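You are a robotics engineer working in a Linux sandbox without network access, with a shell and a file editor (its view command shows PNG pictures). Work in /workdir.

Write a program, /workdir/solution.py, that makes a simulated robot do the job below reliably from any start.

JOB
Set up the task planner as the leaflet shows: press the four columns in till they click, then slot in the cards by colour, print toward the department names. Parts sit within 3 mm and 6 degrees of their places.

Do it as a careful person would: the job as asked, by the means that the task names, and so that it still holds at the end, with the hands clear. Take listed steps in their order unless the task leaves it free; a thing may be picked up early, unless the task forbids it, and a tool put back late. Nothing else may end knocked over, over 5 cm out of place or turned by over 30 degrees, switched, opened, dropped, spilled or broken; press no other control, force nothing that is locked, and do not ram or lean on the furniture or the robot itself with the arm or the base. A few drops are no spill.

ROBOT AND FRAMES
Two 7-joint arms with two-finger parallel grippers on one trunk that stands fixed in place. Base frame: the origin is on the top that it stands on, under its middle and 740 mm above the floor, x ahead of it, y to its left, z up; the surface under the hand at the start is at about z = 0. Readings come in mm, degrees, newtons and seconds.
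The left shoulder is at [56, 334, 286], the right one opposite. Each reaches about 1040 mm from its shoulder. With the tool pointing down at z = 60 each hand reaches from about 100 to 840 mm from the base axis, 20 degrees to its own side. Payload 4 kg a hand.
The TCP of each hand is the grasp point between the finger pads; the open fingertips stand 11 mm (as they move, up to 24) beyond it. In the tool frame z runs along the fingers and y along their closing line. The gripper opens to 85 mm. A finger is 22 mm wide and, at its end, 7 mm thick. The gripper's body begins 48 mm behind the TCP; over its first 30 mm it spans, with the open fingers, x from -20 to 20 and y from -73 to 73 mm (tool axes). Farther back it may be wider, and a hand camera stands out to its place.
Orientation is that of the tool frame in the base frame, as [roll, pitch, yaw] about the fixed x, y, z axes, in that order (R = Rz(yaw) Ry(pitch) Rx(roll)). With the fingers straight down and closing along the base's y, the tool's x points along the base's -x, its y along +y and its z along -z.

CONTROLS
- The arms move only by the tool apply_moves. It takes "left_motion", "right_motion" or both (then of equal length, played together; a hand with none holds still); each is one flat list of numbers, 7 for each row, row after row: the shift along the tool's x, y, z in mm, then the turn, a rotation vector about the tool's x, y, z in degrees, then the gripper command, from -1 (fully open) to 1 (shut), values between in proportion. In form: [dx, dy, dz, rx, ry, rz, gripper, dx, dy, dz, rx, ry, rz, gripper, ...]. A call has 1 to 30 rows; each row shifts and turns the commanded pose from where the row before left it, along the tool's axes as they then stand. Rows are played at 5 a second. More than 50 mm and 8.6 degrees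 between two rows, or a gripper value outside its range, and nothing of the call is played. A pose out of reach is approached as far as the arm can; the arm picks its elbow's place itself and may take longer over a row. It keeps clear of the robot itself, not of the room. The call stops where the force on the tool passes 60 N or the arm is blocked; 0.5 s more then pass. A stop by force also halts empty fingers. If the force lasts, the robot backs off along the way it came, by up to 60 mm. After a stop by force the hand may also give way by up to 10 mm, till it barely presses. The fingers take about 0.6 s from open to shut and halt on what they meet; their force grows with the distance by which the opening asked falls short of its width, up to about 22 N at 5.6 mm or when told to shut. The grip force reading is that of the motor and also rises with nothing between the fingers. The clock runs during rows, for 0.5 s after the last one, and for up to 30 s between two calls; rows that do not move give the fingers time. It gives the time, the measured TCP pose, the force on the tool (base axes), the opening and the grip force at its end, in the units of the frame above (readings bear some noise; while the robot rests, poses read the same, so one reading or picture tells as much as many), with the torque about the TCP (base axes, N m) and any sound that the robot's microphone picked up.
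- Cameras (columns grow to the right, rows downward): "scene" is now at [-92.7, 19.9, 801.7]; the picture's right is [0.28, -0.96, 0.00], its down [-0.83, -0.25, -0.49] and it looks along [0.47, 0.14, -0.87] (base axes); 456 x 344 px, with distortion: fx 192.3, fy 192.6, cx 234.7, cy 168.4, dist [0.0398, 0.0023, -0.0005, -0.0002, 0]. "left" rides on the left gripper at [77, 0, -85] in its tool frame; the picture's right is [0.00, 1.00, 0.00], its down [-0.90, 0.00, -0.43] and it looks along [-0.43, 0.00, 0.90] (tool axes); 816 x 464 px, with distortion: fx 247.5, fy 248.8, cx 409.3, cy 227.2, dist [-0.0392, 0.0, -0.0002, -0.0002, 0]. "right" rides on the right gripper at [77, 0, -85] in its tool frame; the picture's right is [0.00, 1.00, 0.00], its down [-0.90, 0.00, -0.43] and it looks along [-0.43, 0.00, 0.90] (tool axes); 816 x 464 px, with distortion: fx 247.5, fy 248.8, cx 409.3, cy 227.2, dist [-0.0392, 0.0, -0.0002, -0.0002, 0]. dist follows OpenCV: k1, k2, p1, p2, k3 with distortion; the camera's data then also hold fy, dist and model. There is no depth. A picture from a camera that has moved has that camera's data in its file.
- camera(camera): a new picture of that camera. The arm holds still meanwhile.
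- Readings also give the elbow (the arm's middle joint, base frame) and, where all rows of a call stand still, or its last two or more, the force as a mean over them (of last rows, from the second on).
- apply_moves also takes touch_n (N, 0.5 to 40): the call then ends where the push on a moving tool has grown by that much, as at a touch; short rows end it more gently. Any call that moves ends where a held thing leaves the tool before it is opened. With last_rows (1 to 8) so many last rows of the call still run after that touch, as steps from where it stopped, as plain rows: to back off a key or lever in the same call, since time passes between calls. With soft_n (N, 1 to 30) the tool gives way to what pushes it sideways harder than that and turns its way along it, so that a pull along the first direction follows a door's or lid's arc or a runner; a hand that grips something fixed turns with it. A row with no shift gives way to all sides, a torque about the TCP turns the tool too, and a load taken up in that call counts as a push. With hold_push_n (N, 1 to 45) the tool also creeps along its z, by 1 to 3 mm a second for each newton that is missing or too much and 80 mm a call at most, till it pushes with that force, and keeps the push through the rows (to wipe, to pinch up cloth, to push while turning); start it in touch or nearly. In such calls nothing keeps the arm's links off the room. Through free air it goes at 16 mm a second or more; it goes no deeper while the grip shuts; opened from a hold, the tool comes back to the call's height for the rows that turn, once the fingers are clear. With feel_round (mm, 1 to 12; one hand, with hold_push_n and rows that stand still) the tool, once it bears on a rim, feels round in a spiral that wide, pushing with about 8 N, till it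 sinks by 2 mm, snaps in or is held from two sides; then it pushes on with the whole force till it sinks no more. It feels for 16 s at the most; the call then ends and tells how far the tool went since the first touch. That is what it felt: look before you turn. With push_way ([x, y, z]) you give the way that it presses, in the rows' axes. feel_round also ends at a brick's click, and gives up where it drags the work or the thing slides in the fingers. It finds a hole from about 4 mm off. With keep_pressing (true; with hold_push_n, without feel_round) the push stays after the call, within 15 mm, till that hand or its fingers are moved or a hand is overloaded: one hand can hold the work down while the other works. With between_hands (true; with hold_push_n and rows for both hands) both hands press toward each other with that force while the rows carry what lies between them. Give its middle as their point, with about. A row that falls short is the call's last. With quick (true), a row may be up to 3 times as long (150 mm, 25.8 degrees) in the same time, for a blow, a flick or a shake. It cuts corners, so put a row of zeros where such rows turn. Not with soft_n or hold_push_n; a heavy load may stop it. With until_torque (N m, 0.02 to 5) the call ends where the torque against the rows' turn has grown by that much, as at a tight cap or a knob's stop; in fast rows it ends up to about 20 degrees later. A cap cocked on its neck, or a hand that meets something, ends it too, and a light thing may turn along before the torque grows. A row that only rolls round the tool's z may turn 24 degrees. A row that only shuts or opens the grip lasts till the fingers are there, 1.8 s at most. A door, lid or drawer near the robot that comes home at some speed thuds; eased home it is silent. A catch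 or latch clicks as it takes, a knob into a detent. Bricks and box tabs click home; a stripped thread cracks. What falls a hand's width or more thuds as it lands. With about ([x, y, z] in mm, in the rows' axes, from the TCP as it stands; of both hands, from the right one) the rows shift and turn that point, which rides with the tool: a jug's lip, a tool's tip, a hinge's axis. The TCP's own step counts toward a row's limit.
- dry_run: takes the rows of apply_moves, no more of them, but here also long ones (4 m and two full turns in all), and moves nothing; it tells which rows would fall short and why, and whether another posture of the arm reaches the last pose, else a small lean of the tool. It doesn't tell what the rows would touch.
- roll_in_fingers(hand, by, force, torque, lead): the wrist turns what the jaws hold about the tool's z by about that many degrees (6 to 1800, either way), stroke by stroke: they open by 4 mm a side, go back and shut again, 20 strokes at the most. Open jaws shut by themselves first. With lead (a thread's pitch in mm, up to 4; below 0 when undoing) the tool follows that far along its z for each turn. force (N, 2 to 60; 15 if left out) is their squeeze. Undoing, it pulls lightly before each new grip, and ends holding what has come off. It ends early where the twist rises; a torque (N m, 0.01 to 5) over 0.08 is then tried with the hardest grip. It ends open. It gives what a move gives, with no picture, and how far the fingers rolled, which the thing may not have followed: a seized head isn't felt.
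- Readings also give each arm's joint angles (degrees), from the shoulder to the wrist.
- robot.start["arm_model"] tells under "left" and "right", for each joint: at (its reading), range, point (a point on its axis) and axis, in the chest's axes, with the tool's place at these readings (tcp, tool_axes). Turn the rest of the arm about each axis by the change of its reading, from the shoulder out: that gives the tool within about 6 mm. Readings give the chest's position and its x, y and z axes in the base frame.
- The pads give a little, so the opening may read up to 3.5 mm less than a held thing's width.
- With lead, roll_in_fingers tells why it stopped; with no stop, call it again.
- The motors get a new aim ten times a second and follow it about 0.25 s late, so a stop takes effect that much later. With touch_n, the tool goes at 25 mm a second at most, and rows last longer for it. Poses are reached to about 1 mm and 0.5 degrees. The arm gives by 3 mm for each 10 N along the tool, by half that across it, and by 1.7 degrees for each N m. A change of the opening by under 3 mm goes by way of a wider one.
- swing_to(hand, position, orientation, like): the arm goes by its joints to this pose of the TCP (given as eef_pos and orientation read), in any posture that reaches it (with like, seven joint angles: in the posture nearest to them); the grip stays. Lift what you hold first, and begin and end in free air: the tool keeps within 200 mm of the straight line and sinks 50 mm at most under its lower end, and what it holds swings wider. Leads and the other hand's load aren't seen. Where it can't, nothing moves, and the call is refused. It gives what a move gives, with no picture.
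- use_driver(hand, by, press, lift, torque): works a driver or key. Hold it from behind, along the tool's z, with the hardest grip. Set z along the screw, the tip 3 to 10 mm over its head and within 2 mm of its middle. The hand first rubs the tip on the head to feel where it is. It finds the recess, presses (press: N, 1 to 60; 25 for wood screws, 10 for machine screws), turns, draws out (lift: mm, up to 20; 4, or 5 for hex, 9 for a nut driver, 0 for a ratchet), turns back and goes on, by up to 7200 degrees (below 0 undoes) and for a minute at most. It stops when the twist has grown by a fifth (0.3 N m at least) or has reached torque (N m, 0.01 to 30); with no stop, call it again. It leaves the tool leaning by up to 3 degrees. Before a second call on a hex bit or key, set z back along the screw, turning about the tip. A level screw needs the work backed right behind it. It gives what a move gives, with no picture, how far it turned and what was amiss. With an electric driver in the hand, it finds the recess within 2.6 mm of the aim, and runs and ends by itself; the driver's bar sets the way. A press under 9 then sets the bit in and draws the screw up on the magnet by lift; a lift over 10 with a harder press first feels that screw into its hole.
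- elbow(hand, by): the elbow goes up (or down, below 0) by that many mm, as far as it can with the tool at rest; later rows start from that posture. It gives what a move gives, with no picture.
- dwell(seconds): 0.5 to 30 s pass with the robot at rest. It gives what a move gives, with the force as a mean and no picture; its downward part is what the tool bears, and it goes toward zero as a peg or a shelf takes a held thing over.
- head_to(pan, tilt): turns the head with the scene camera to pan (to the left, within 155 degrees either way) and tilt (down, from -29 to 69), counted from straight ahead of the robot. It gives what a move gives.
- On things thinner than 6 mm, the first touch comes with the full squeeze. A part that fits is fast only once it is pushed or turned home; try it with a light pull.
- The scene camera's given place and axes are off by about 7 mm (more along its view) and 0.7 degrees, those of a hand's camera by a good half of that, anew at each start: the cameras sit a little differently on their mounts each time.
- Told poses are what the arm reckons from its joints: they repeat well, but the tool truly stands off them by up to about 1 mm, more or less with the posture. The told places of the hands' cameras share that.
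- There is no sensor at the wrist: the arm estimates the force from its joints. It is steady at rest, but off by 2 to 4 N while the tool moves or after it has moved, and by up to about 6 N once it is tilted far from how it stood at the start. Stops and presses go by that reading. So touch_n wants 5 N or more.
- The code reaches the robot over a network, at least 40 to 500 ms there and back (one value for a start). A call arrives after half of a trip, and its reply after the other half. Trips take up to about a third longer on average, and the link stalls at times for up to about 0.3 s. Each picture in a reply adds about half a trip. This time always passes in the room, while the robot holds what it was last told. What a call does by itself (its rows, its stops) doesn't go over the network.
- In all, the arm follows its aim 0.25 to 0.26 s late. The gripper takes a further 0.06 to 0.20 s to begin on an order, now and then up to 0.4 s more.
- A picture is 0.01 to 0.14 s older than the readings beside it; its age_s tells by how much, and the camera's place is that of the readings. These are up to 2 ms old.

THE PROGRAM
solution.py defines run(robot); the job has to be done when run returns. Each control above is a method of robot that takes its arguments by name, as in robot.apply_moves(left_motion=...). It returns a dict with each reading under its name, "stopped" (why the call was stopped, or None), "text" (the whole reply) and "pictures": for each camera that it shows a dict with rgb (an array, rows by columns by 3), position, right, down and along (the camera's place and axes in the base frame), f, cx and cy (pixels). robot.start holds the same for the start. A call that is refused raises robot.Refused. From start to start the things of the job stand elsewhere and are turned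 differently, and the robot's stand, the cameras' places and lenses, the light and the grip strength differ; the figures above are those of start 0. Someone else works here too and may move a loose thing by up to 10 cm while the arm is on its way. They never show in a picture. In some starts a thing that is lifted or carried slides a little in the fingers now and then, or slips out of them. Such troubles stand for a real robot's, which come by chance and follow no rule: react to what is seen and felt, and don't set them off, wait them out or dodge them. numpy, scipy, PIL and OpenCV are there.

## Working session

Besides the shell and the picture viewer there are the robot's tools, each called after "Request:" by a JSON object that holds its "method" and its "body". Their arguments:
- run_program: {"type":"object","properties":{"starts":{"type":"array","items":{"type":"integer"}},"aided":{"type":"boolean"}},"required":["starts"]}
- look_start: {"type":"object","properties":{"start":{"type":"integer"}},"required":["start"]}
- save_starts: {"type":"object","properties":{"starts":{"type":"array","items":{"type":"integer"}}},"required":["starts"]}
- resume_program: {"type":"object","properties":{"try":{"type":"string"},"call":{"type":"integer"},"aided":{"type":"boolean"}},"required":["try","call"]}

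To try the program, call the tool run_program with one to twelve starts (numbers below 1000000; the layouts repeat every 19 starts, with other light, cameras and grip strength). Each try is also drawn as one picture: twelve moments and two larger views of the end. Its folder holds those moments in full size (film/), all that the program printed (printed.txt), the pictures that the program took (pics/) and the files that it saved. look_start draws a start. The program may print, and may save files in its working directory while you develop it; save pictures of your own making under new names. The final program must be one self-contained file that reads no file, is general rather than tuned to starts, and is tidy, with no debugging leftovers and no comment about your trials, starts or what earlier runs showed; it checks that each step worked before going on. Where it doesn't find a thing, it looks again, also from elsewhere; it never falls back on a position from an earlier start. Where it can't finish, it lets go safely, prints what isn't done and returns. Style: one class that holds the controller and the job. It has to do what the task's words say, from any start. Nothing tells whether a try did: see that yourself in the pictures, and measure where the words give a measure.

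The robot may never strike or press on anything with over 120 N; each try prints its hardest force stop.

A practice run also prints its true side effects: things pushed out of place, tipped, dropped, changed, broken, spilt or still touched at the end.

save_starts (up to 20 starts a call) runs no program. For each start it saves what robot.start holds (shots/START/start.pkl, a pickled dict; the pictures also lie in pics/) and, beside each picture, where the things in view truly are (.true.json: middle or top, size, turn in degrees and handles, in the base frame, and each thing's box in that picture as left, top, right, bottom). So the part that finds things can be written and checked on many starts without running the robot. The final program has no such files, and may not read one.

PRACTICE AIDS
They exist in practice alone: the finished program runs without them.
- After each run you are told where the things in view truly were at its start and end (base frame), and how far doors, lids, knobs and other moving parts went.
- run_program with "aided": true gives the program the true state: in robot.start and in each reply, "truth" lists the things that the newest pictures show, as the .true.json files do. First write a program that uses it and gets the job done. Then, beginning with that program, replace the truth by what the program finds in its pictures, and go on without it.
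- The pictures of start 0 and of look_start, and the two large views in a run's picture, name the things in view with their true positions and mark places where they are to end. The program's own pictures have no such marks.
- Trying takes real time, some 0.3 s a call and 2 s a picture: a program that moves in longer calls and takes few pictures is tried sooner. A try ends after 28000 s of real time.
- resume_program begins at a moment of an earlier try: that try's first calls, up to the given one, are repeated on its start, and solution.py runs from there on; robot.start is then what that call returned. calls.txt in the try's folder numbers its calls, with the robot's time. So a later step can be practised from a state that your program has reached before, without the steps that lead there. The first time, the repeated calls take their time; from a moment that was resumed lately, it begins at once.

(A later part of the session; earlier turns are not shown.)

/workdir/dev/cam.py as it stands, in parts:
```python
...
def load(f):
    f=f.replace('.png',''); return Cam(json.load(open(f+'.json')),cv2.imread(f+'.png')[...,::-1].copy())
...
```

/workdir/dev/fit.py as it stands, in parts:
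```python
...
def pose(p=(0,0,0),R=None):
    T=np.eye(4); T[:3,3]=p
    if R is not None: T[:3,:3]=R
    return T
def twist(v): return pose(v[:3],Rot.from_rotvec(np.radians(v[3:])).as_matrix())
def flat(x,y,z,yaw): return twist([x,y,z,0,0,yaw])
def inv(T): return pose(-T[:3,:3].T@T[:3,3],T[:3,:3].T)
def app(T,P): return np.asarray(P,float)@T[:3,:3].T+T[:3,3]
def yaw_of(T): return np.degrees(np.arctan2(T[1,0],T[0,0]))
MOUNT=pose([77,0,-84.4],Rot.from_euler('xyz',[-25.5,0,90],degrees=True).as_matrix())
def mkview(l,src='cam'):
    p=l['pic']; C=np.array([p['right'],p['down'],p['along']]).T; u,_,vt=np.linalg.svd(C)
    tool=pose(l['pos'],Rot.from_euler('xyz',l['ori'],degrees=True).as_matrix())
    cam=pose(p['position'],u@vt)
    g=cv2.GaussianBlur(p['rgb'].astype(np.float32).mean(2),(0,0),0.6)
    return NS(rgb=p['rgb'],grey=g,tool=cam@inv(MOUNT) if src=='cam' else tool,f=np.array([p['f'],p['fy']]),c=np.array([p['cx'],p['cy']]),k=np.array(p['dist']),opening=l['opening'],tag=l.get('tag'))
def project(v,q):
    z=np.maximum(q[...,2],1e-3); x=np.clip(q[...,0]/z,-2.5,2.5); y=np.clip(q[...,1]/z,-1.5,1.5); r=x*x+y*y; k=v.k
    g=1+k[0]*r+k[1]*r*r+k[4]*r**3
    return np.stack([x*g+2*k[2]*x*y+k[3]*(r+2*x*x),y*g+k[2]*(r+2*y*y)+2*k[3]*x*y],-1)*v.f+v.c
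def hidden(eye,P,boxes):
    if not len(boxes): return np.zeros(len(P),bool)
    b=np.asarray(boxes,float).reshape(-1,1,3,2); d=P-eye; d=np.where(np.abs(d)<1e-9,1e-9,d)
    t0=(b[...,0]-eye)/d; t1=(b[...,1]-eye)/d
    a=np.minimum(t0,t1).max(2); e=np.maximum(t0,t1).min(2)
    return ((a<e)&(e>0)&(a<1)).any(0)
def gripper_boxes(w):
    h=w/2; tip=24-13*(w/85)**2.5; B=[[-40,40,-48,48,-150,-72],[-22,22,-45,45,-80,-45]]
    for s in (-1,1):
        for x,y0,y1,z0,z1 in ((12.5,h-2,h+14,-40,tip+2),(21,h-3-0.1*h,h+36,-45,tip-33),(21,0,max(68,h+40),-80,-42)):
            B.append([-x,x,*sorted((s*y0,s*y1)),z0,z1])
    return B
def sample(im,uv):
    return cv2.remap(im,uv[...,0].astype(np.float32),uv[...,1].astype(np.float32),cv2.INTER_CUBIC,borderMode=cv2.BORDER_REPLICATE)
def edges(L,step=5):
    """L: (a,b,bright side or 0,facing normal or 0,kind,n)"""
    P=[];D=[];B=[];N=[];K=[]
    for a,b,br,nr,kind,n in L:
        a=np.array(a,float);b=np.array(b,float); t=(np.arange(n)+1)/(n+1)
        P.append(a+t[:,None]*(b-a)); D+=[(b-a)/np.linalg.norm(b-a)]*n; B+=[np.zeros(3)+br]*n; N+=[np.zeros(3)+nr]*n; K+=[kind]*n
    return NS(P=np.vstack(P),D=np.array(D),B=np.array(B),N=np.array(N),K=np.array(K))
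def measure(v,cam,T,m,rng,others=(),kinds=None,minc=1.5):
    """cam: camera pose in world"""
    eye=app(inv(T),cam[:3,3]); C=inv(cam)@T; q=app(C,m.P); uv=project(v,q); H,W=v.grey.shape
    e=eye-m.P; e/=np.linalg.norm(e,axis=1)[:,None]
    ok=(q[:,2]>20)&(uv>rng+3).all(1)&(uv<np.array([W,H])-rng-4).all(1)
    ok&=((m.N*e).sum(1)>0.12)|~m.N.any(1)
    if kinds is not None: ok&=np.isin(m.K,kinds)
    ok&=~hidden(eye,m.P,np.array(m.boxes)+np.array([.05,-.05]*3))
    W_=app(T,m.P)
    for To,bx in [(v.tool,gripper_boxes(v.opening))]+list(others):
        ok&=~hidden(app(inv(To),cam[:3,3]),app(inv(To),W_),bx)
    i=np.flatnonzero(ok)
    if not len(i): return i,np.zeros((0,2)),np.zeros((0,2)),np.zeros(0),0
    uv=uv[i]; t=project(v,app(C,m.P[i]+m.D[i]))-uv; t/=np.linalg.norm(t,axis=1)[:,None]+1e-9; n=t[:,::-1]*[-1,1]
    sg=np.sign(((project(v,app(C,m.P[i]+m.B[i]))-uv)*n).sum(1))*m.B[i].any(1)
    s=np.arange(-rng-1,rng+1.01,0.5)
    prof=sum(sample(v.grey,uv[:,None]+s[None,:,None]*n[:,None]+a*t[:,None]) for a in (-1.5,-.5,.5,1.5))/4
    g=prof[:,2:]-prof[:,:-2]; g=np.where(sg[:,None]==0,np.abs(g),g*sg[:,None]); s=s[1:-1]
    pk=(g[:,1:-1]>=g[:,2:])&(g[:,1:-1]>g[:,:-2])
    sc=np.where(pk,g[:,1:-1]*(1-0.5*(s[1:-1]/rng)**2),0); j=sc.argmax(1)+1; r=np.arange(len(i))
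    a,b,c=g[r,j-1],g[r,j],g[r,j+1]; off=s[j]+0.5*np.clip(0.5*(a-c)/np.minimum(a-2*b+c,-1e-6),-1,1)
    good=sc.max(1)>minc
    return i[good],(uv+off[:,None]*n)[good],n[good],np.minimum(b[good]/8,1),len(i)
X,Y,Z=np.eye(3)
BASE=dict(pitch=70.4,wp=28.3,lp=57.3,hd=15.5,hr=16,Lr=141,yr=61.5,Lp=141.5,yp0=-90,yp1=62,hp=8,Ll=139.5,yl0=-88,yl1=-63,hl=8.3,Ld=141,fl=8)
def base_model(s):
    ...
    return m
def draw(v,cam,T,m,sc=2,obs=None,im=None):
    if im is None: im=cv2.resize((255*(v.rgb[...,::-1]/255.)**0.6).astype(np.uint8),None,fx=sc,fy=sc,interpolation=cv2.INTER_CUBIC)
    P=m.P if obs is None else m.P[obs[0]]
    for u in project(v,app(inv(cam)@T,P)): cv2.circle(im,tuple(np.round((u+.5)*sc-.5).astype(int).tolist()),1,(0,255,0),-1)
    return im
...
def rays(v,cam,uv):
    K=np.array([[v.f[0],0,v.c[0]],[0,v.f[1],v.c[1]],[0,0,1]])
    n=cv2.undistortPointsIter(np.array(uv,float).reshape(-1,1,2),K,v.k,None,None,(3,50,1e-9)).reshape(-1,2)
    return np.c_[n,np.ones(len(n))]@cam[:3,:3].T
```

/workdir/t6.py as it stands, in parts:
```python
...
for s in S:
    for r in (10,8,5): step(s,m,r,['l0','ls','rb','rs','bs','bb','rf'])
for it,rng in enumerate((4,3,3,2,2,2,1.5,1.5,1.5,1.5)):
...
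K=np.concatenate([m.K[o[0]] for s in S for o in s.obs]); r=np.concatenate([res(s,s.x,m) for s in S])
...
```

```bash
cd /workdir; python - <<'E'
s=open('dev/fit.py').read()
s=s.replace("""    W_=app(T,m.P)
""","""    if hasattr(m,'S'):
        ok&=~(m.S&hidden(eye,eye+(m.P+0.5*m.B+0.05*Z-eye)*3,m.boxes))
    W_=app(T,m.P)
""")
a=s.index("BASE=dict"); b=s.index("def draw")
s=s[:a]+'''BASE=dict(pitch=72,wp=29.4,lp=59.5,hd=16,hr=16,yr=64.1,Lp=148,yp0=-92.7,yp1=65.8,hp=9,Ll=144.2,yl0=-90,yl1=-65.6,hl=9.8,Ld=144.4,fl=8.3)
def base_model(s):
    s=NS(**s); L=[]
    L+=[((-s.Ll,s.yl0,s.hl),(s.Ll,s.yl0,s.hl),Y,0,'l0',50),((-s.Ll,s.yl1,s.hl),(s.Ll,s.yl1,s.hl),-Y,0,'l1',50)]
    L+=[((-s.Ld,-s.yr,s.hr),(s.Ld,-s.yr,s.hr),-Y,Y,'rf',40),((-s.Ld,s.yr,s.hr),(s.Ld,s.yr,s.hr),Y,-Y,'Srb',50)]
    L+=[((-s.Lp,s.yp0,s.hp),(s.Lp,s.yp0,s.hp),-Y,Y,'Spf',40),((-s.Lp,s.yp1,s.hp),(s.Lp,s.yp1,s.hp),Y,-Y,'Spb',40),((-s.Lp,s.yp0,0),(s.Lp,s.yp0,0),-Y,-Y,'bf',30),((-s.Lp,s.yp1,0),(s.Lp,s.yp1,0),Y,Y,'bb',30)]
    for a in (-1,1):
        L+=[((a*s.Ll,s.yl0,s.hl),(a*s.Ll,s.yl1,s.hl),-a*X,0,'ls',8),((a*s.Ld,-s.lp,s.hd),(a*s.Ld,s.lp,s.hd),a*X,-a*X,'Srs',25),((a*s.Lp,s.yp0,0),(a*s.Lp,s.yp1,0),a*X,a*X,'bs',20),((a*s.Lp,s.yp0,s.hp),(a*s.Lp,s.yp1,s.hp),a*X,-a*X,'Sps',30)]
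    for i in range(4):
        c=(i-1.5)*s.pitch
        for a in (-1,1):
            L+=[((c+a*s.wp,-s.lp,s.hd),(c+a*s.wp,s.lp,s.hd),a*X,-a*X,'px',20),((c-s.wp,a*s.lp,s.hr),(c+s.wp,a*s.lp,s.hr),a*Y,-a*Y,'py',10)]
            L+=[((c+a*s.wp,-s.lp,s.fl),(c+a*s.wp,s.lp,s.fl),-a*X,-a*X,'fx',10),((c-s.wp,a*s.lp,s.fl),(c+s.wp,a*s.lp,s.fl),-a*Y,-a*Y,'fy',5)]
    m=edges(L); m.boxes=[[-s.Ld,s.Ld,-s.yr,-s.lp,0,s.hr],[-s.Ld,s.Ld,s.lp,s.yr,0,s.hr],[-s.Ld,-137.4,-s.lp,s.lp,0,s.hd],[137.4,s.Ld,-s.lp,s.lp,0,s.hd],[-s.Lp,s.Lp,s.yp0,s.yp1,0,min(s.hp,s.fl,s.hl)-.1]]
    m.S=np.char.startswith(m.K,'S')
    return m
COL=dict(w=28.5,st=29,h0=40,dh=14,sl=21.5,sw=1.6,sy=0,e0=58,e1=58)
def col_model(s):
    s=NS(**s); L=[]; B=[]
    for k in range(4):
        y0=(k-2)*s.st if k else -s.e0; y1=(k-1)*s.st if k<3 else s.e1; z=s.h0+k*s.dh; c=(k-1.5)*s.st+s.sy
        B.append([-s.w,s.w,y0,y1,0,z])
        L+=[((-s.w,y0,z),(s.w,y0,z),Y,-Y,'nose',12)]
        if k==3: L+=[((-s.w,y1,z),(s.w,y1,z),-Y,Y,'back',12)]
        for a in (-1,1):
            L+=[((a*s.w,y0,z),(a*s.w,y1,z),-a*X,a*X,'side',6),((a*s.w,y0,z),(a*s.w,y1,z),0,-a*X,'Sside',6)]
            L+=[((-s.sl,c+a*s.sw,z),(s.sl,c+a*s.sw,z),a*Y,0,'slot',12),((a*s.sl,c-.3,z),(a*s.sl,c+.3,z),a*X,0,'end',2)]
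    for a in (-1,1):
        L+=[((a*s.w,-s.e0,0),(a*s.w,s.e1,0),a*X,a*X,'foot',12)]
    m=edges(L); m.boxes=B
    return m
def slot_segments(v):
    g=v.grey; close=cv2.morphologyEx(g,cv2.MORPH_CLOSE,cv2.getStructuringElement(cv2.MORPH_ELLIPSE,(11,11)))
    d=(close-g)/(close+10); out=[]
    for th in (0.2,0.35):
        n,lab,st,_=cv2.connectedComponentsWithStats((d>th).astype(np.uint8))
        for i in range(1,n):
            x,y,w,h,a=st[i]
            if a<15 or max(w,h)>130 or max(w,h)<11: continue
            yy,xx=np.nonzero(lab[y:y+h,x:x+w]==i); P=np.c_[xx+x,yy+y]; wt=d[P[:,1],P[:,0]]; c=wt@P/wt.sum()
            ev,V=np.linalg.eigh(((P-c).T*wt)@(P-c)/wt.sum())
            if ev[1]>20*ev[0]: t=(P-c)@V[:,1]; out.append([c+V[:,1]*t.min(),c+V[:,1]*t.max()])
    return np.array(out).reshape(-1,2,2)
def slot_score(v,cam,T,s):
    """contrast of the four slots, nan where not seen"""
    k=np.arange(4); P=np.zeros((4,5,3)); P[...,0]=np.linspace(-16,16,5); P[...,1]=((k-1.5)*s['st'])[:,None]; P[...,2]=(s['h0']+k*s['dh'])[:,None]
    Q=P[:,:,None]+np.array([-6,-2.4,-1.2,0,1.2,2.4,6])[:,None]*Y
    q=app(inv(cam)@T,Q); uv=project(v,q); H,W=v.grey.shape
    g=sample(v.grey,uv.reshape(20,7,2)).reshape(4,5,7).mean(1); top=np.minimum(g[:,0],g[:,6]); sc=(top-g[:,1:6].min(1))/(top+10)
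    C=Q[:,[0,4]][:,:,[0,6]].reshape(-1,3); eye=app(inv(T),cam[:3,3])
    hid=hidden(eye,C+.2*Z,COLM.boxes)|hidden(app(inv(v.tool),cam[:3,3]),app(inv(v.tool)@T,C),gripper_boxes(v.opening))
    e=eye-P[:,2]; ok=~hid.reshape(4,4).any(1)&((uv>2)&(uv<[W-3,H-3])).all((1,2,3))&(q[...,2]>20).all((1,2))&(e[:,2]>.55*np.linalg.norm(e,axis=1))
    return np.where(ok,sc,np.nan)
COLM=col_model(COL)
def find_columns(views,cams):
    H=[]
    for v,cam in zip(views,cams):
        S=slot_segments(v)
        if not len(S): continue
        d=rays(v,cam,S.reshape(-1,2)).reshape(-1,2,3); S=d[(d[...,2]<-.3).all(1)]
        for k in range(4):
            z=COL['h0']+k*COL['dh']+3; P=cam[:3,3]+S*((z-cam[2,3])/S[...,2:]); 
            for a,b in P:
                if abs(np.linalg.norm(b-a)-2*COL['sl'])>8: continue
                for yaw in np.degrees(np.arctan2(*(b-a)[1::-1]))+np.array([0,180]):
                    T=flat(*((a+b)/2)[:2],3,yaw)@pose([0,-(k-1.5)*COL['st'],0]); sc=slot_score(v,cam,T,COL)
                    if (sc>.15).sum()>=3 and not (sc<.05).any(): H.append(T)
    out=[]
    for T in H:
        sc=np.array([slot_score(v,c,T,COL) for v,c in zip(views,cams)]); out.append((np.nansum(np.minimum(sc,.3)-.12),T))
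    out.sort(key=lambda o:-o[0]); keep=[]
    for sc,T in out:
        if all(np.linalg.norm(T[:2,3]-U[:2,3])>55 for _,U in keep): keep.append((sc,T))
    return keep
'''+s[b:]
open('dev/fit.py','w').write(s)
E
sed -i "s/\['l0','ls','rb','rs','bs','bb','rf'\]/['l0','ls','Srb','Srs','bs','bb','rf','Sps']/" t6.py; python t6.py cam | tail -21 | cut -c1-400 | (head -1; tail -1)
cat > t8.py <<'E'
import sys,time; sys.path.insert(0,'dev')
from fit import *
sh,xs=pickle.load(open('data/basefit_cam.pkl','rb')); print(np.mean(xs,0),np.std(xs,0)); R=[]
for i in range(19):
    d=pickle.load(open(f'data/s{i}.pkl','rb')); V=[mkview(l) for l in d['log'] if l['tag']=='survey']; C=[v.tool@MOUNT@twist(xs[i][:6]) for v in V]
    t=time.time(); K=find_columns(V,C); R.append(K)
    print(i,round(time.time()-t,1),[(float(round(s,1)),int(T[0,3]),int(T[1,3]),int(yaw_of(T))) for s,T in K[:6]],'rmin',int(min(np.hypot(T[0,3]-60,T[1,3]-330) for s,T in K[:4])))
pickle.dump(R,open('data/cols.pkl','wb'))
E
python t8.py
```

```text
9 0.171 {'pitch': 71.97, 'wp': 29.34, 'lp': 59.48, 'hd': 12.7, 'hr': 12.22, 'yr': 64.12, 'Lp': 147.38, 'yp0': -92.76, 'yp1': 65.67, 'hp': 6.6, 'Ll': 144.2, 'yl0': -90.03, 'yl1': -65.61, 'hl': 6.17, 'Ld': 144.27, 'fl': 4.64}
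[ 0.62 -0.42  2.   -0.03 -0.04 -0.13  0.11 -0.41  0.06] [2.48 2.19 4.03 0.27 0.24 0.22 1.01 0.72 0.34]
0 0.6 [(2.0, 204, 392, -96), (1.600000023841858, 227, 513, 143), (1.2999999523162842, 378, 356, -95), (1.2000000476837158, 316, -82, -95), (0.8999999761581421, 451, 446, 122), (0.699999988079071, 277, -221, 83)] rmin 157
1 0.5 [(2.0, 285, 393, -111), (1.2999999523162842, 323, -97, -97), (1.100000023841858, 468, 481, -20), (1.100000023841858, 209, 541, 155), (0.8999999761581421, 421, 356, -91), (0.699999988079071, 313, -173, -99)] rmin 234
2 0.5 [(1.600000023841858, 204, 342, 83), (1.600000023841858, 152, 440, -98), (1.600000023841858, 403, 384, -89), (1.100000023841858, 315, -116, -91), (1.100000023841858, 395, 520, -169), (0.699999988079071, 312, -194, -91)] rmin 144
3 0.6 [(2.200000047683716, 360, 572, 68), (2.0, 373, 408, -89), (1.7999999523162842, 215, 566, 129), (1.399999976158142, 246, -128, 85), (1.399999976158142, 227, 372, 90), (1.399999976158142, 251, -65, 85)] rmin 283
4 0.7 [(2.200000047683716, 276, 760, -90), (1.7999999523162842, 420, 759, -90), (1.600000023841858, 255, 873, 61), (1.5, 318, 211, -95), (1.2000000476837158, 285, 136, 87), (1.2000000476837158, 324, 268, -94)] rmin 283
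5 0.5 [(2.0, 371, 410, -89), (1.399999976158142, 270, -110, 95), (1.2999999523162842, 262, -46, 95), (1.2999999523162842, 371, 505, -88), (1.100000023841858, 158, 486, 130), (0.8999999761581421, 201, -52, 92)] rmin 321
6 0.5 [(1.5, 254, 524, 118), (1.399999976158142, 266, 362, -85), (1.399999976158142, 274, -117, 91), (1.100000023841858, 392, 380, -85), (1.100000023841858, 418, 563, 139), (0.699999988079071, 277, -258, 91)] rmin 208
7 0.5 [(2.200000047683716, 279, 392, -91), (1.600000023841858, 424, 388, -92), (1.2999999523162842, 316, -118, -91), (1.100000023841858, 339, 398, -91), (1.100000023841858, 322, 514, -156), (1.100000023841858, 521, 517, 161)] rmin 228
8 0.5 [(1.7999999523162842, 409, 406, -119), (1.600000023841858, 211, 380, 108), (1.399999976158142, 234, 502, 103), (1.2000000476837158, 317, -95, -88), (1.100000023841858, 391, 547, -168), (0.699999988079071, 320, -236, -88)] rmin 159
9 0.5 [(1.399999976158142, 209, 366, -102), (1.399999976158142, 292, 507, 71), (1.2000000476837158, 307, -94, -87), (0.8999999761581421, 424, 366, -87), (0.8999999761581421, 435, 496, -172), (0.699999988079071, 311, -237, -87)] rmin 153
10 0.5 [(1.399999976158142, 254, -77, 90), (1.399999976158142, 346, 499, 114), (1.399999976158142, 176, 454, -32), (1.399999976158142, 253, -13, 93), (1.2999999523162842, 228, 677, 139), (0.699999988079071, 252, -151, 90)] rmin 171
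11 0.7 [(1.7999999523162842, 210, 480, 80), (1.7000000476837158, 209, 328, -20), (1.2999999523162842, 442, 488, -79), (1.2000000476837158, 313, -107, -85), (1.100000023841858, 436, 370, -27), (0.699999988079071, 326, -238, -84)] rmin 149
12 0.6 [(1.600000023841858, 246, 449, -120), (1.399999976158142, 424, 344, -85), (1.399999976158142, 414, 509, 32), (1.100000023841858, 219, 311, -165), (0.699999988079071, 328, -222, -90), (0.699999988079071, 328, -158, -90)] rmin 160
13 0.9 [(2.200000047683716, 330, 473, -91), (2.200000047683716, 336, 565, -92), (1.5, 157, 639, 27), (1.399999976158142, 244, -72, 93), (1.399999976158142, 241, -8, 94), (1.2999999523162842, 85, 455, 124)] rmin 306
14 0.8 [(1.7999999523162842, 410, 411, -70), (1.7999999523162842, 227, 469, 115), (1.399999976158142, 238, 328, 90), (1.2000000476837158, 281, -117, 92), (0.699999988079071, 313, -258, -86), (0.699999988079071, 312, -193, -86)] rmin 178
15 0.8 [(2.200000047683716, 332, 410, -98), (1.399999976158142, 352, 546, -82), (1.399999976158142, 252, -63, 93), (1.2999999523162842, 175, 572, 174), (1.2000000476837158, 283, -114, 89), (0.8999999761581421, 220, -121, 89)] rmin 268
16 0.6 [(1.7999999523162842, 266, 376, -94), (1.2000000476837158, 311, -111, -89), (1.100000023841858, 411, 363, -95), (1.100000023841858, 247, 478, 170), (1.100000023841858, 449, 537, -104), (0.699999988079071, 312, -175, -88)] rmin 211
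17 0.6 [(1.7000000476837158, 221, 481, -23), (1.600000023841858, 414, 434, 63), (1.399999976158142, 374, 323, -98), (1.399999976158142, 232, 344, -98), (1.2999999523162842, 308, -111, -84), (0.699999988079071, 320, -242, -83)] rmin 172
18 0.4 [(1.399999976158142, 212, 357, 98), (1.2999999523162842, 319, -93, -90), (1.2999999523162842, 243, 535, -120), (1.100000023841858, 426, 536, -149), (1.100000023841858, 421, 358, -89), (0.6000000238418579, 290, -230, 89)] rmin 155
```

```bash
cd /workdir; python - <<'E'
s=open('dev/fit.py').read()
s=s.replace("""    C=Q[:,[0,4]]""","""    rgb=sample(v.rgb,uv[:,:,[0,6]].reshape(4,10,2)).astype(float).mean(1); sc=np.where(np.ptp(rgb,axis=1)>.27*rgb.max(1),0,sc)
    C=Q[:,[0,4]]""")
open('dev/fit.py','w').write(s)
E
python t8.py | sed 's/\([0-9]\.[0-9]\)[0-9]*/\1/g'
cat > t9.py <<'E'
import sys,time; sys.path.insert(0,'dev')
from fit import *
bsh,xs=pickle.load(open('data/basefit_cam.pkl','rb')); R=pickle.load(open('data/cols.pkl','rb')); S=[]
for i in range(19):
    d=pickle.load(open(f'data/s{i}.pkl','rb')); V=[mkview(l) for l in d['log'] if l['tag'] in('survey','cal')]; C=[v.tool@MOUNT@twist(xs[i][:6]) for v in V]
    Ts=[T for _,T in R[i][:4]]
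    for j,T in enumerate(Ts):
        k=[n for n,c in enumerate(C) if np.linalg.norm(c[:3,3]-T[:3,3])<430]
        S.append(NS(i=i,views=[V[n] for n in k],cams=[C[n] for n in k],T0=T,x=np.zeros(6),others=[(U,COLM.boxes) for U in Ts if U is not T]))
def res(s,x,m):
    T=s.T0@twist(x)
    return np.concatenate([((project(v,app(inv(c)@T,m.P[o[0]]))-o[1])*o[2]).sum(1)*o[3] for v,c,o in zip(s.views,s.cams,s.obs)])
def step(s,m,rng,kinds=None):
    T=s.T0@twist(s.x); s.obs=[measure(v,c,T,m,rng,s.others,kinds=kinds) for v,c in zip(s.views,s.cams)]
    s.x=least_squares(lambda x:np.r_[res(s,x,m),x/[30,30,10,5,5,10]],s.x,loss='cauchy',f_scale=max(.3,rng/6),max_nfev=10).x
sh=dict(COL); keys=list(sh); m=col_model(sh)
for s in S:
    for r in (4,3): step(s,m,r,['slot','end','side'])
for it,rng in enumerate((3,3,2,2,1.5,1.5)):
    for s in S: step(s,m,rng)
    A=np.eye(len(keys))*1e-1; g=np.zeros(len(keys)); ms=[col_model({**sh,k:sh[k]+.01}) for k in keys]; allr=[]
    for s in S:
        r=res(s,s.x,m); w=1/np.sqrt(1+(r/.3)**2); allr.append(r)
        Js=np.array([(res(s,s.x,mm)-r)/.01 for mm in ms]).T*w[:,None]; Jx=np.array([(res(s,s.x+.001*e,m)-r)/.001 for e in np.eye(6)]).T*w[:,None]
        Q=np.linalg.qr(Jx)[0]; Js-=Q@(Q.T@Js); A+=Js.T@Js; g+=Js.T@(r*w)
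    A[keys.index('sy'),keys.index('sy')]+=0
    d=-np.linalg.solve(A,g); sh={k:round(sh[k]+x,2) for k,x in zip(keys,d)}; m=col_model(sh)
print(it,np.median(np.abs(np.concatenate(allr))).round(3),{k:float(v) for k,v in sh.items()})
for i in range(19):
    print(i,' | '.join('%d %d z%.1f tilt %.1f %.1f'%(*(s.T0@twist(s.x))[:3,3],*s.x[3:5]) for s in S if s.i==i))
K=np.concatenate([m.K[o[0]] for s in S for o in s.obs]); r=np.concatenate([res(s,s.x,m) for s in S])
print({str(k):(int((K==k).sum()),float(np.median(np.abs(r[K==k])).round(2))) for k in set(K)})
pickle.dump([[s.T0@twist(s.x) for s in S if s.i==i] for i in range(19)],open('data/colfit.pkl','wb'))
E
python t9.py
```

```text
[ 0.6 -0.4  2.   -0.0 -0.0 -0.1  0.1 -0.4  0.0] [2.4 2.1 4.0 0.2 0.2 0.2 1.0 0.7 0.3]
0 1.0 [(2.0, 204, 392, -96), (1.6, 227, 513, 143), (1.2, 378, 356, -95), (0.8, 451, 446, 122)] rmin 157
1 1.0 [(2.0, 285, 393, -111), (1.1, 468, 481, -20), (1.1, 209, 541, 155), (0.8, 421, 356, -91)] rmin 234
2 1.0 [(1.6, 204, 342, 83), (1.6, 152, 440, -98), (1.6, 403, 384, -89), (1.1, 395, 520, -169)] rmin 144
3 1.3 [(2.2, 360, 572, 68), (2.0, 373, 408, -89), (1.7, 215, 566, 129), (1.3, 227, 372, 90)] rmin 172
4 1.3 [(2.2, 276, 760, -90), (1.7, 420, 759, -90), (1.6, 255, 873, 61), (0.8, 282, 140, 84), (0.8, 335, 756, 89), (0.6, 485, 867, -170)] rmin 292
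5 1.0 [(2.0, 371, 410, -89), (1.2, 371, 505, -88), (1.1, 158, 486, 130), (0.8, 177, 318, -175)] rmin 118
6 1.0 [(1.5, 254, 524, 118), (1.3, 266, 362, -85), (1.1, 392, 380, -85), (1.1, 418, 563, 139), (0.6, 327, 375, -85), (0.5, 301, -255, -89)] rmin 208
7 1.0 [(2.2, 279, 392, -91), (1.6, 424, 388, -92), (1.2, 339, 397, -91), (1.1, 322, 514, -156), (1.1, 521, 517, 161)] rmin 228
8 1.0 [(1.7, 409, 406, -119), (1.6, 211, 380, 108), (1.3, 234, 502, 103), (1.1, 391, 547, -168)] rmin 159
9 0.9 [(1.3, 209, 366, -102), (1.3, 292, 507, 71), (0.8, 424, 366, -87), (0.8, 435, 496, -172), (0.6, 311, -235, -87)] rmin 153
10 1.0 [(1.3, 346, 499, 114), (1.3, 176, 454, -32), (1.2, 228, 677, 139), (1.0, 283, -11, 90), (0.6, 252, -151, 90), (0.5, 252, -75, 89)] rmin 171
11 0.9 [(1.7, 210, 480, 80), (1.7, 209, 328, -20), (1.2, 442, 488, -79), (1.1, 436, 370, -27), (0.6, 326, -238, -84), (0.6, 289, -178, -84)] rmin 149
12 0.8 [(1.6, 246, 449, -120), (1.3, 424, 344, -85), (1.3, 414, 509, 32), (1.1, 219, 311, -165)] rmin 160
13 1.1 [(2.2, 330, 473, -91), (2.2, 336, 565, -92), (1.5, 157, 639, 27), (1.2, 85, 455, 124), (1.0, 269, -5, 93), (0.2, 273, -70, 93)] rmin 128
14 0.9 [(1.7, 410, 411, -70), (1.7, 227, 469, 115), (1.3, 238, 328, 90), (0.6, 313, -258, -86), (0.6, 441, 525, 114), (0.0, 249, -121, 92)] rmin 178
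15 1.0 [(2.2, 332, 410, -98), (1.3, 352, 546, -82), (1.2, 175, 572, 174)] rmin 268
16 0.8 [(1.7, 266, 376, -94), (1.1, 411, 363, -95), (1.1, 247, 478, 170), (1.1, 449, 537, -104), (-0.3, 329, 382, -94)] rmin 211
17 0.9 [(1.7, 221, 481, -23), (1.6, 414, 434, 63), (1.3, 374, 323, -98), (1.3, 232, 344, -98), (-0.1, 310, 327, -98)] rmin 172
18 0.7 [(1.3, 212, 357, 98), (1.2, 243, 535, -120), (1.1, 426, 536, -149), (1.1, 421, 358, -89)] rmin 155
5 0.174 {'w': 28.01, 'st': 28.93, 'h0': 40.31, 'dh': 14.11, 'sl': 20.93, 'sw': 1.8, 'sy': -0.23, 'e0': 57.92, 'e1': 57.34}
0 205 388 z5.4 tilt -0.3 0.1 | 228 512 z3.8 tilt -0.4 0.8 | 377 352 z5.0 tilt -0.2 0.1 | 451 446 z3.8 tilt -0.3 -0.2
1 286 391 z6.0 tilt -0.5 -0.1 | 467 480 z3.9 tilt -0.5 -0.1 | 212 541 z0.7 tilt -0.2 8.0 | 420 355 z4.9 tilt 0.0 0.1
2 204 342 z3.6 tilt -0.1 -0.2 | 156 440 z1.9 tilt 3.4 0.2 | 402 382 z3.9 tilt -0.0 0.1 | 395 520 z3.3 tilt -0.0 -0.5
3 360 568 z1.2 tilt -2.3 4.8 | 373 407 z3.9 tilt -0.2 0.0 | 214 567 z1.8 tilt 2.3 3.8 | 227 371 z4.0 tilt -0.0 -0.2
4 275 758 z4.4 tilt -0.1 0.3 | 419 759 z4.1 tilt 0.0 0.6 | 255 872 z4.4 tilt 0.6 -0.1 | 293 137 z-4.5 tilt -11.2 1.7
5 371 409 z4.4 tilt -0.1 0.2 | 370 502 z4.6 tilt -0.3 -0.2 | 165 487 z3.9 tilt -4.9 4.3 | 176 323 z1.7 tilt -3.8 0.5
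6 257 515 z0.7 tilt 1.1 5.7 | 267 361 z4.1 tilt 0.0 -0.4 | 392 381 z3.5 tilt -0.3 -0.2 | 420 561 z0.8 tilt 1.7 2.6
7 279 391 z4.8 tilt 0.0 -0.0 | 423 387 z4.6 tilt -0.2 0.1 | 334 400 z6.4 tilt -3.3 2.8 | 322 514 z3.7 tilt -0.1 -0.2
8 409 406 z4.0 tilt -0.3 0.2 | 211 379 z4.5 tilt -0.2 0.4 | 234 501 z4.5 tilt 0.2 0.2 | 393 545 z1.5 tilt 3.5 -0.8
9 209 365 z4.4 tilt -0.7 0.2 | 292 501 z4.1 tilt -2.7 7.1 | 423 366 z3.4 tilt -0.6 -0.0 | 435 496 z2.6 tilt -0.4 -0.2
10 345 498 z4.8 tilt 0.2 -0.1 | 178 454 z4.7 tilt -0.2 -0.2 | 229 681 z-2.4 tilt -0.4 0.0 | 285 -12 z0.8 tilt -2.9 0.2
11 218 474 z5.3 tilt -6.1 -1.1 | 210 327 z4.0 tilt -0.1 -0.6 | 441 487 z3.5 tilt 0.3 0.1 | 435 369 z4.6 tilt 0.1 -0.0
12 246 449 z3.8 tilt -0.2 -0.1 | 423 344 z4.0 tilt -0.3 0.6 | 415 505 z2.3 tilt -3.7 1.8 | 220 311 z4.2 tilt -0.0 -0.3
13 331 470 z4.1 tilt 0.0 0.2 | 334 563 z3.8 tilt -0.4 -0.2 | 156 633 z3.2 tilt -3.5 2.3 | 88 454 z2.8 tilt -3.2 2.3
14 410 411 z4.0 tilt -0.3 0.0 | 227 469 z5.6 tilt 0.4 0.9 | 238 329 z3.6 tilt -0.5 -0.6 | 308 -258 z0.3 tilt -6.8 1.2
15 332 411 z3.2 tilt -0.3 0.7 | 352 545 z3.5 tilt -0.2 0.0 | 175 571 z3.4 tilt -0.5 0.0
16 266 374 z5.2 tilt -0.3 0.3 | 409 363 z4.8 tilt -0.2 0.1 | 247 477 z3.9 tilt -0.0 -0.2 | 447 531 z1.9 tilt -0.4 -7.4
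17 221 480 z3.8 tilt -1.1 -0.3 | 414 434 z3.6 tilt -0.4 -0.0 | 374 323 z3.7 tilt -0.3 0.0 | 231 344 z4.0 tilt -0.3 0.1
18 218 355 z6.6 tilt -6.3 1.0 | 243 533 z1.9 tilt 1.8 -3.8 | 427 533 z4.9 tilt 3.9 -1.4 | 420 357 z5.2 tilt -0.1 0.3
{'side': (3876, 0.13), 'back': (362, 0.12), 'slot': (17839, 0.18), 'nose': (3834, 0.15), 'foot': (1332, 0.2), 'Sside': (3603, 0.17), 'end': (2894, 0.25)}
```

```bash
cd /workdir; ls; ls dev runs; cat dev/mot.py; cat dev/kin.py
```

```text
data
dev
mont.py
pics
runs
shots
solution.py
start0
t1.py
t2.py
t3.py
t4.py
t5.py
t6.py
t7.py
t8.py
t9.py
up.py
v
dev:
cam.py
e1.py
e2.py
e3.py
fit.py
kin.py
mot.py

runs:
002_start1
003_start0
004_start0
005_start0
005_start13
005_start4
006_start1
006_start10
006_start11
006_start12
006_start14
006_start2
006_start3
006_start5
006_start6
006_start7
006_start8
006_start9
007_start15
007_start16
007_start17
007_start18
import numpy as np, cv2, pickle, time
from scipy.spatial.transform import Rotation as Rot
def Rdown(yaw,tilt=0):
    """tool pointing down; yaw = heading of camera view (0: looks along +x); tilt leans fingers toward heading"""
    return Rot.from_euler('z',yaw,degrees=True).as_matrix()@Rot.from_euler('y',-tilt,degrees=True).as_matrix()@np.diag([-1.,1,-1])
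class M:
    def __init__(s,robot):
        s.r=robot; s.last=robot.start; s.g={'left':-1,'right':-1}; s.n=0
    def pose(s,h):
        return np.array(s.last[h+'_eef_pos'],float),Rot.from_euler('xyz',s.last[h+'_orientation'],degrees=True).as_matrix()
    def rows(s,h,p,R,g,step=45,ang=8,p0=None,R0=None):
        if p0 is None: p0,R0=s.pose(h)
        p=np.array(p,float); rv=Rot.from_matrix(R0.T@R).as_rotvec()
        n=int(max(1,np.ceil(np.linalg.norm(p-p0)/step),np.ceil(np.degrees(np.linalg.norm(rv))/ang)))
        out=[]
        for i in range(n):
            Ri=R0@Rot.from_rotvec(rv*i/n).as_matrix()
            out.append(list(Ri.T@(p-p0)/n)+list(np.degrees(rv)/n)+[g])
        return out
    def play(s,h,rows,**k):
        for i in range(0,len(rows),30):
            s.last=s.r.apply_moves(**{h+'_motion':[float(x) for r in rows[i:i+30] for x in r]},**k)
            if s.last['stopped']: print('STOP',s.last['stopped']); break
        return s.last
    def go(s,h,p,R,g=None,step=45,**k):
        if g is not None: s.g[h]=g
        s.play(h,s.rows(h,p,R,s.g[h],step),**k)
        q,Q=s.pose(h)
        print(h,'to',np.round(p,1),'err',np.round(q-p,1),np.degrees(Rot.from_matrix(Q@R.T).as_rotvec()).round(2),'F',s.last[h+'_contact_force'],'open',s.last[h+'_opening'],'J',s.last[h+'_joint angles'],'t',s.last['t'],list(s.last.get('pictures',{})))
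    def shot(s,c):
        r=s.r.camera(camera=c); return r['pictures'][c]
class Arm:
    def __init__(s,start,h):
        m=start['arm_model'][h]; s.at=np.array(m['at']); s.lim=np.array(m['range'])
        C=np.array(start['chest axes']).T; o=np.array(start['chest position'])
        s.pt=np.array(m['point'])@C.T+o; s.ax=np.array(m['axis'])@C.T; s.ax/=np.linalg.norm(s.ax,axis=1)[:,None]
        s.tcp=np.array(start[h+'_eef_pos'],float); s.R=Rot.from_euler('xyz',start[h+'_orientation'],degrees=True).as_matrix()
    def fk(s,q):
        Rs=Rot.from_rotvec(s.ax*np.radians(np.asarray(q)-s.at)[:,None]).as_matrix()
        R=np.eye(3); t=np.zeros(3); P=[];A=[]
        for i in range(7):
            P.append(R@s.pt[i]+t); A.append(R@s.ax[i])
            t=t+R@(s.pt[i]-Rs[i]@s.pt[i]); R=R@Rs[i]
        return R@s.tcp+t,R@s.R,np.array(P),np.array(A)
    def ik(s,p,R,q0,ref=None,w=None,it=60):
        q=np.array(q0,float); ref=q.copy() if ref is None else np.array(ref,float); w=np.ones(7) if w is None else np.array(w,float)
        for k in range(it):
            t,Q,P,A=s.fk(q)
            e=np.r_[(p-t)/300,Rot.from_matrix(R@Q.T).as_rotvec()]
            J=np.vstack([np.cross(A,t-P).T/300,A.T])
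            Ji=J.T@np.linalg.inv(J@J.T+1e-5*np.eye(6))
            d=Ji@e+(np.eye(7)-Ji@J)@(0.5*w*np.radians(ref-q))
            d*=min(1,0.4/np.abs(d).max()); q+=np.degrees(d)
            if np.abs(d).max()<1e-4: break
        return q,np.linalg.norm(e)*300
    def posture(s,p,R,j3=-15):
        p=np.array(p,float); b=s.pt[0]; az=np.degrees(np.arctan2(p[1]-b[1],p[0]-b[0])); best=None
        for t in np.arange(-60,61,15):
            q,e=s.ik(p,R,[-az+t*.6,35,t,110,-t*.8,40,0],[0,0,t,0,0,0,0],[0,0,2,0,0,0,0],80)
            q[6]=(q[6]+180)%360-180
            c=abs(t-j3)+5*max(0,abs(q[6])-135)+e*100+50*max(0,q[3]-143)
            if best is None or c<best[0]: best=(c,q)
        return best[1]
def swing(m,arm,h,p,R,j3=-15):
    q=arm.posture(p,R,j3); t0=m.last['t']
    m.last=m.r.swing_to(hand=h,position=[float(x) for x in p],orientation=[float(x) for x in Rot.from_matrix(R).as_euler('xyz',degrees=True)],like=[float(x) for x in q])
    a,Q=m.pose(h)
    print('swing',np.round(p,1),'err',np.round(a-p,1),np.degrees(Rot.from_matrix(Q@R.T).as_rotvec()).round(2),'like',q.round(),'J',m.last[h+'_joint angles'],'dt',round(m.last['t']-t0,1),m.last['stopped'])
```

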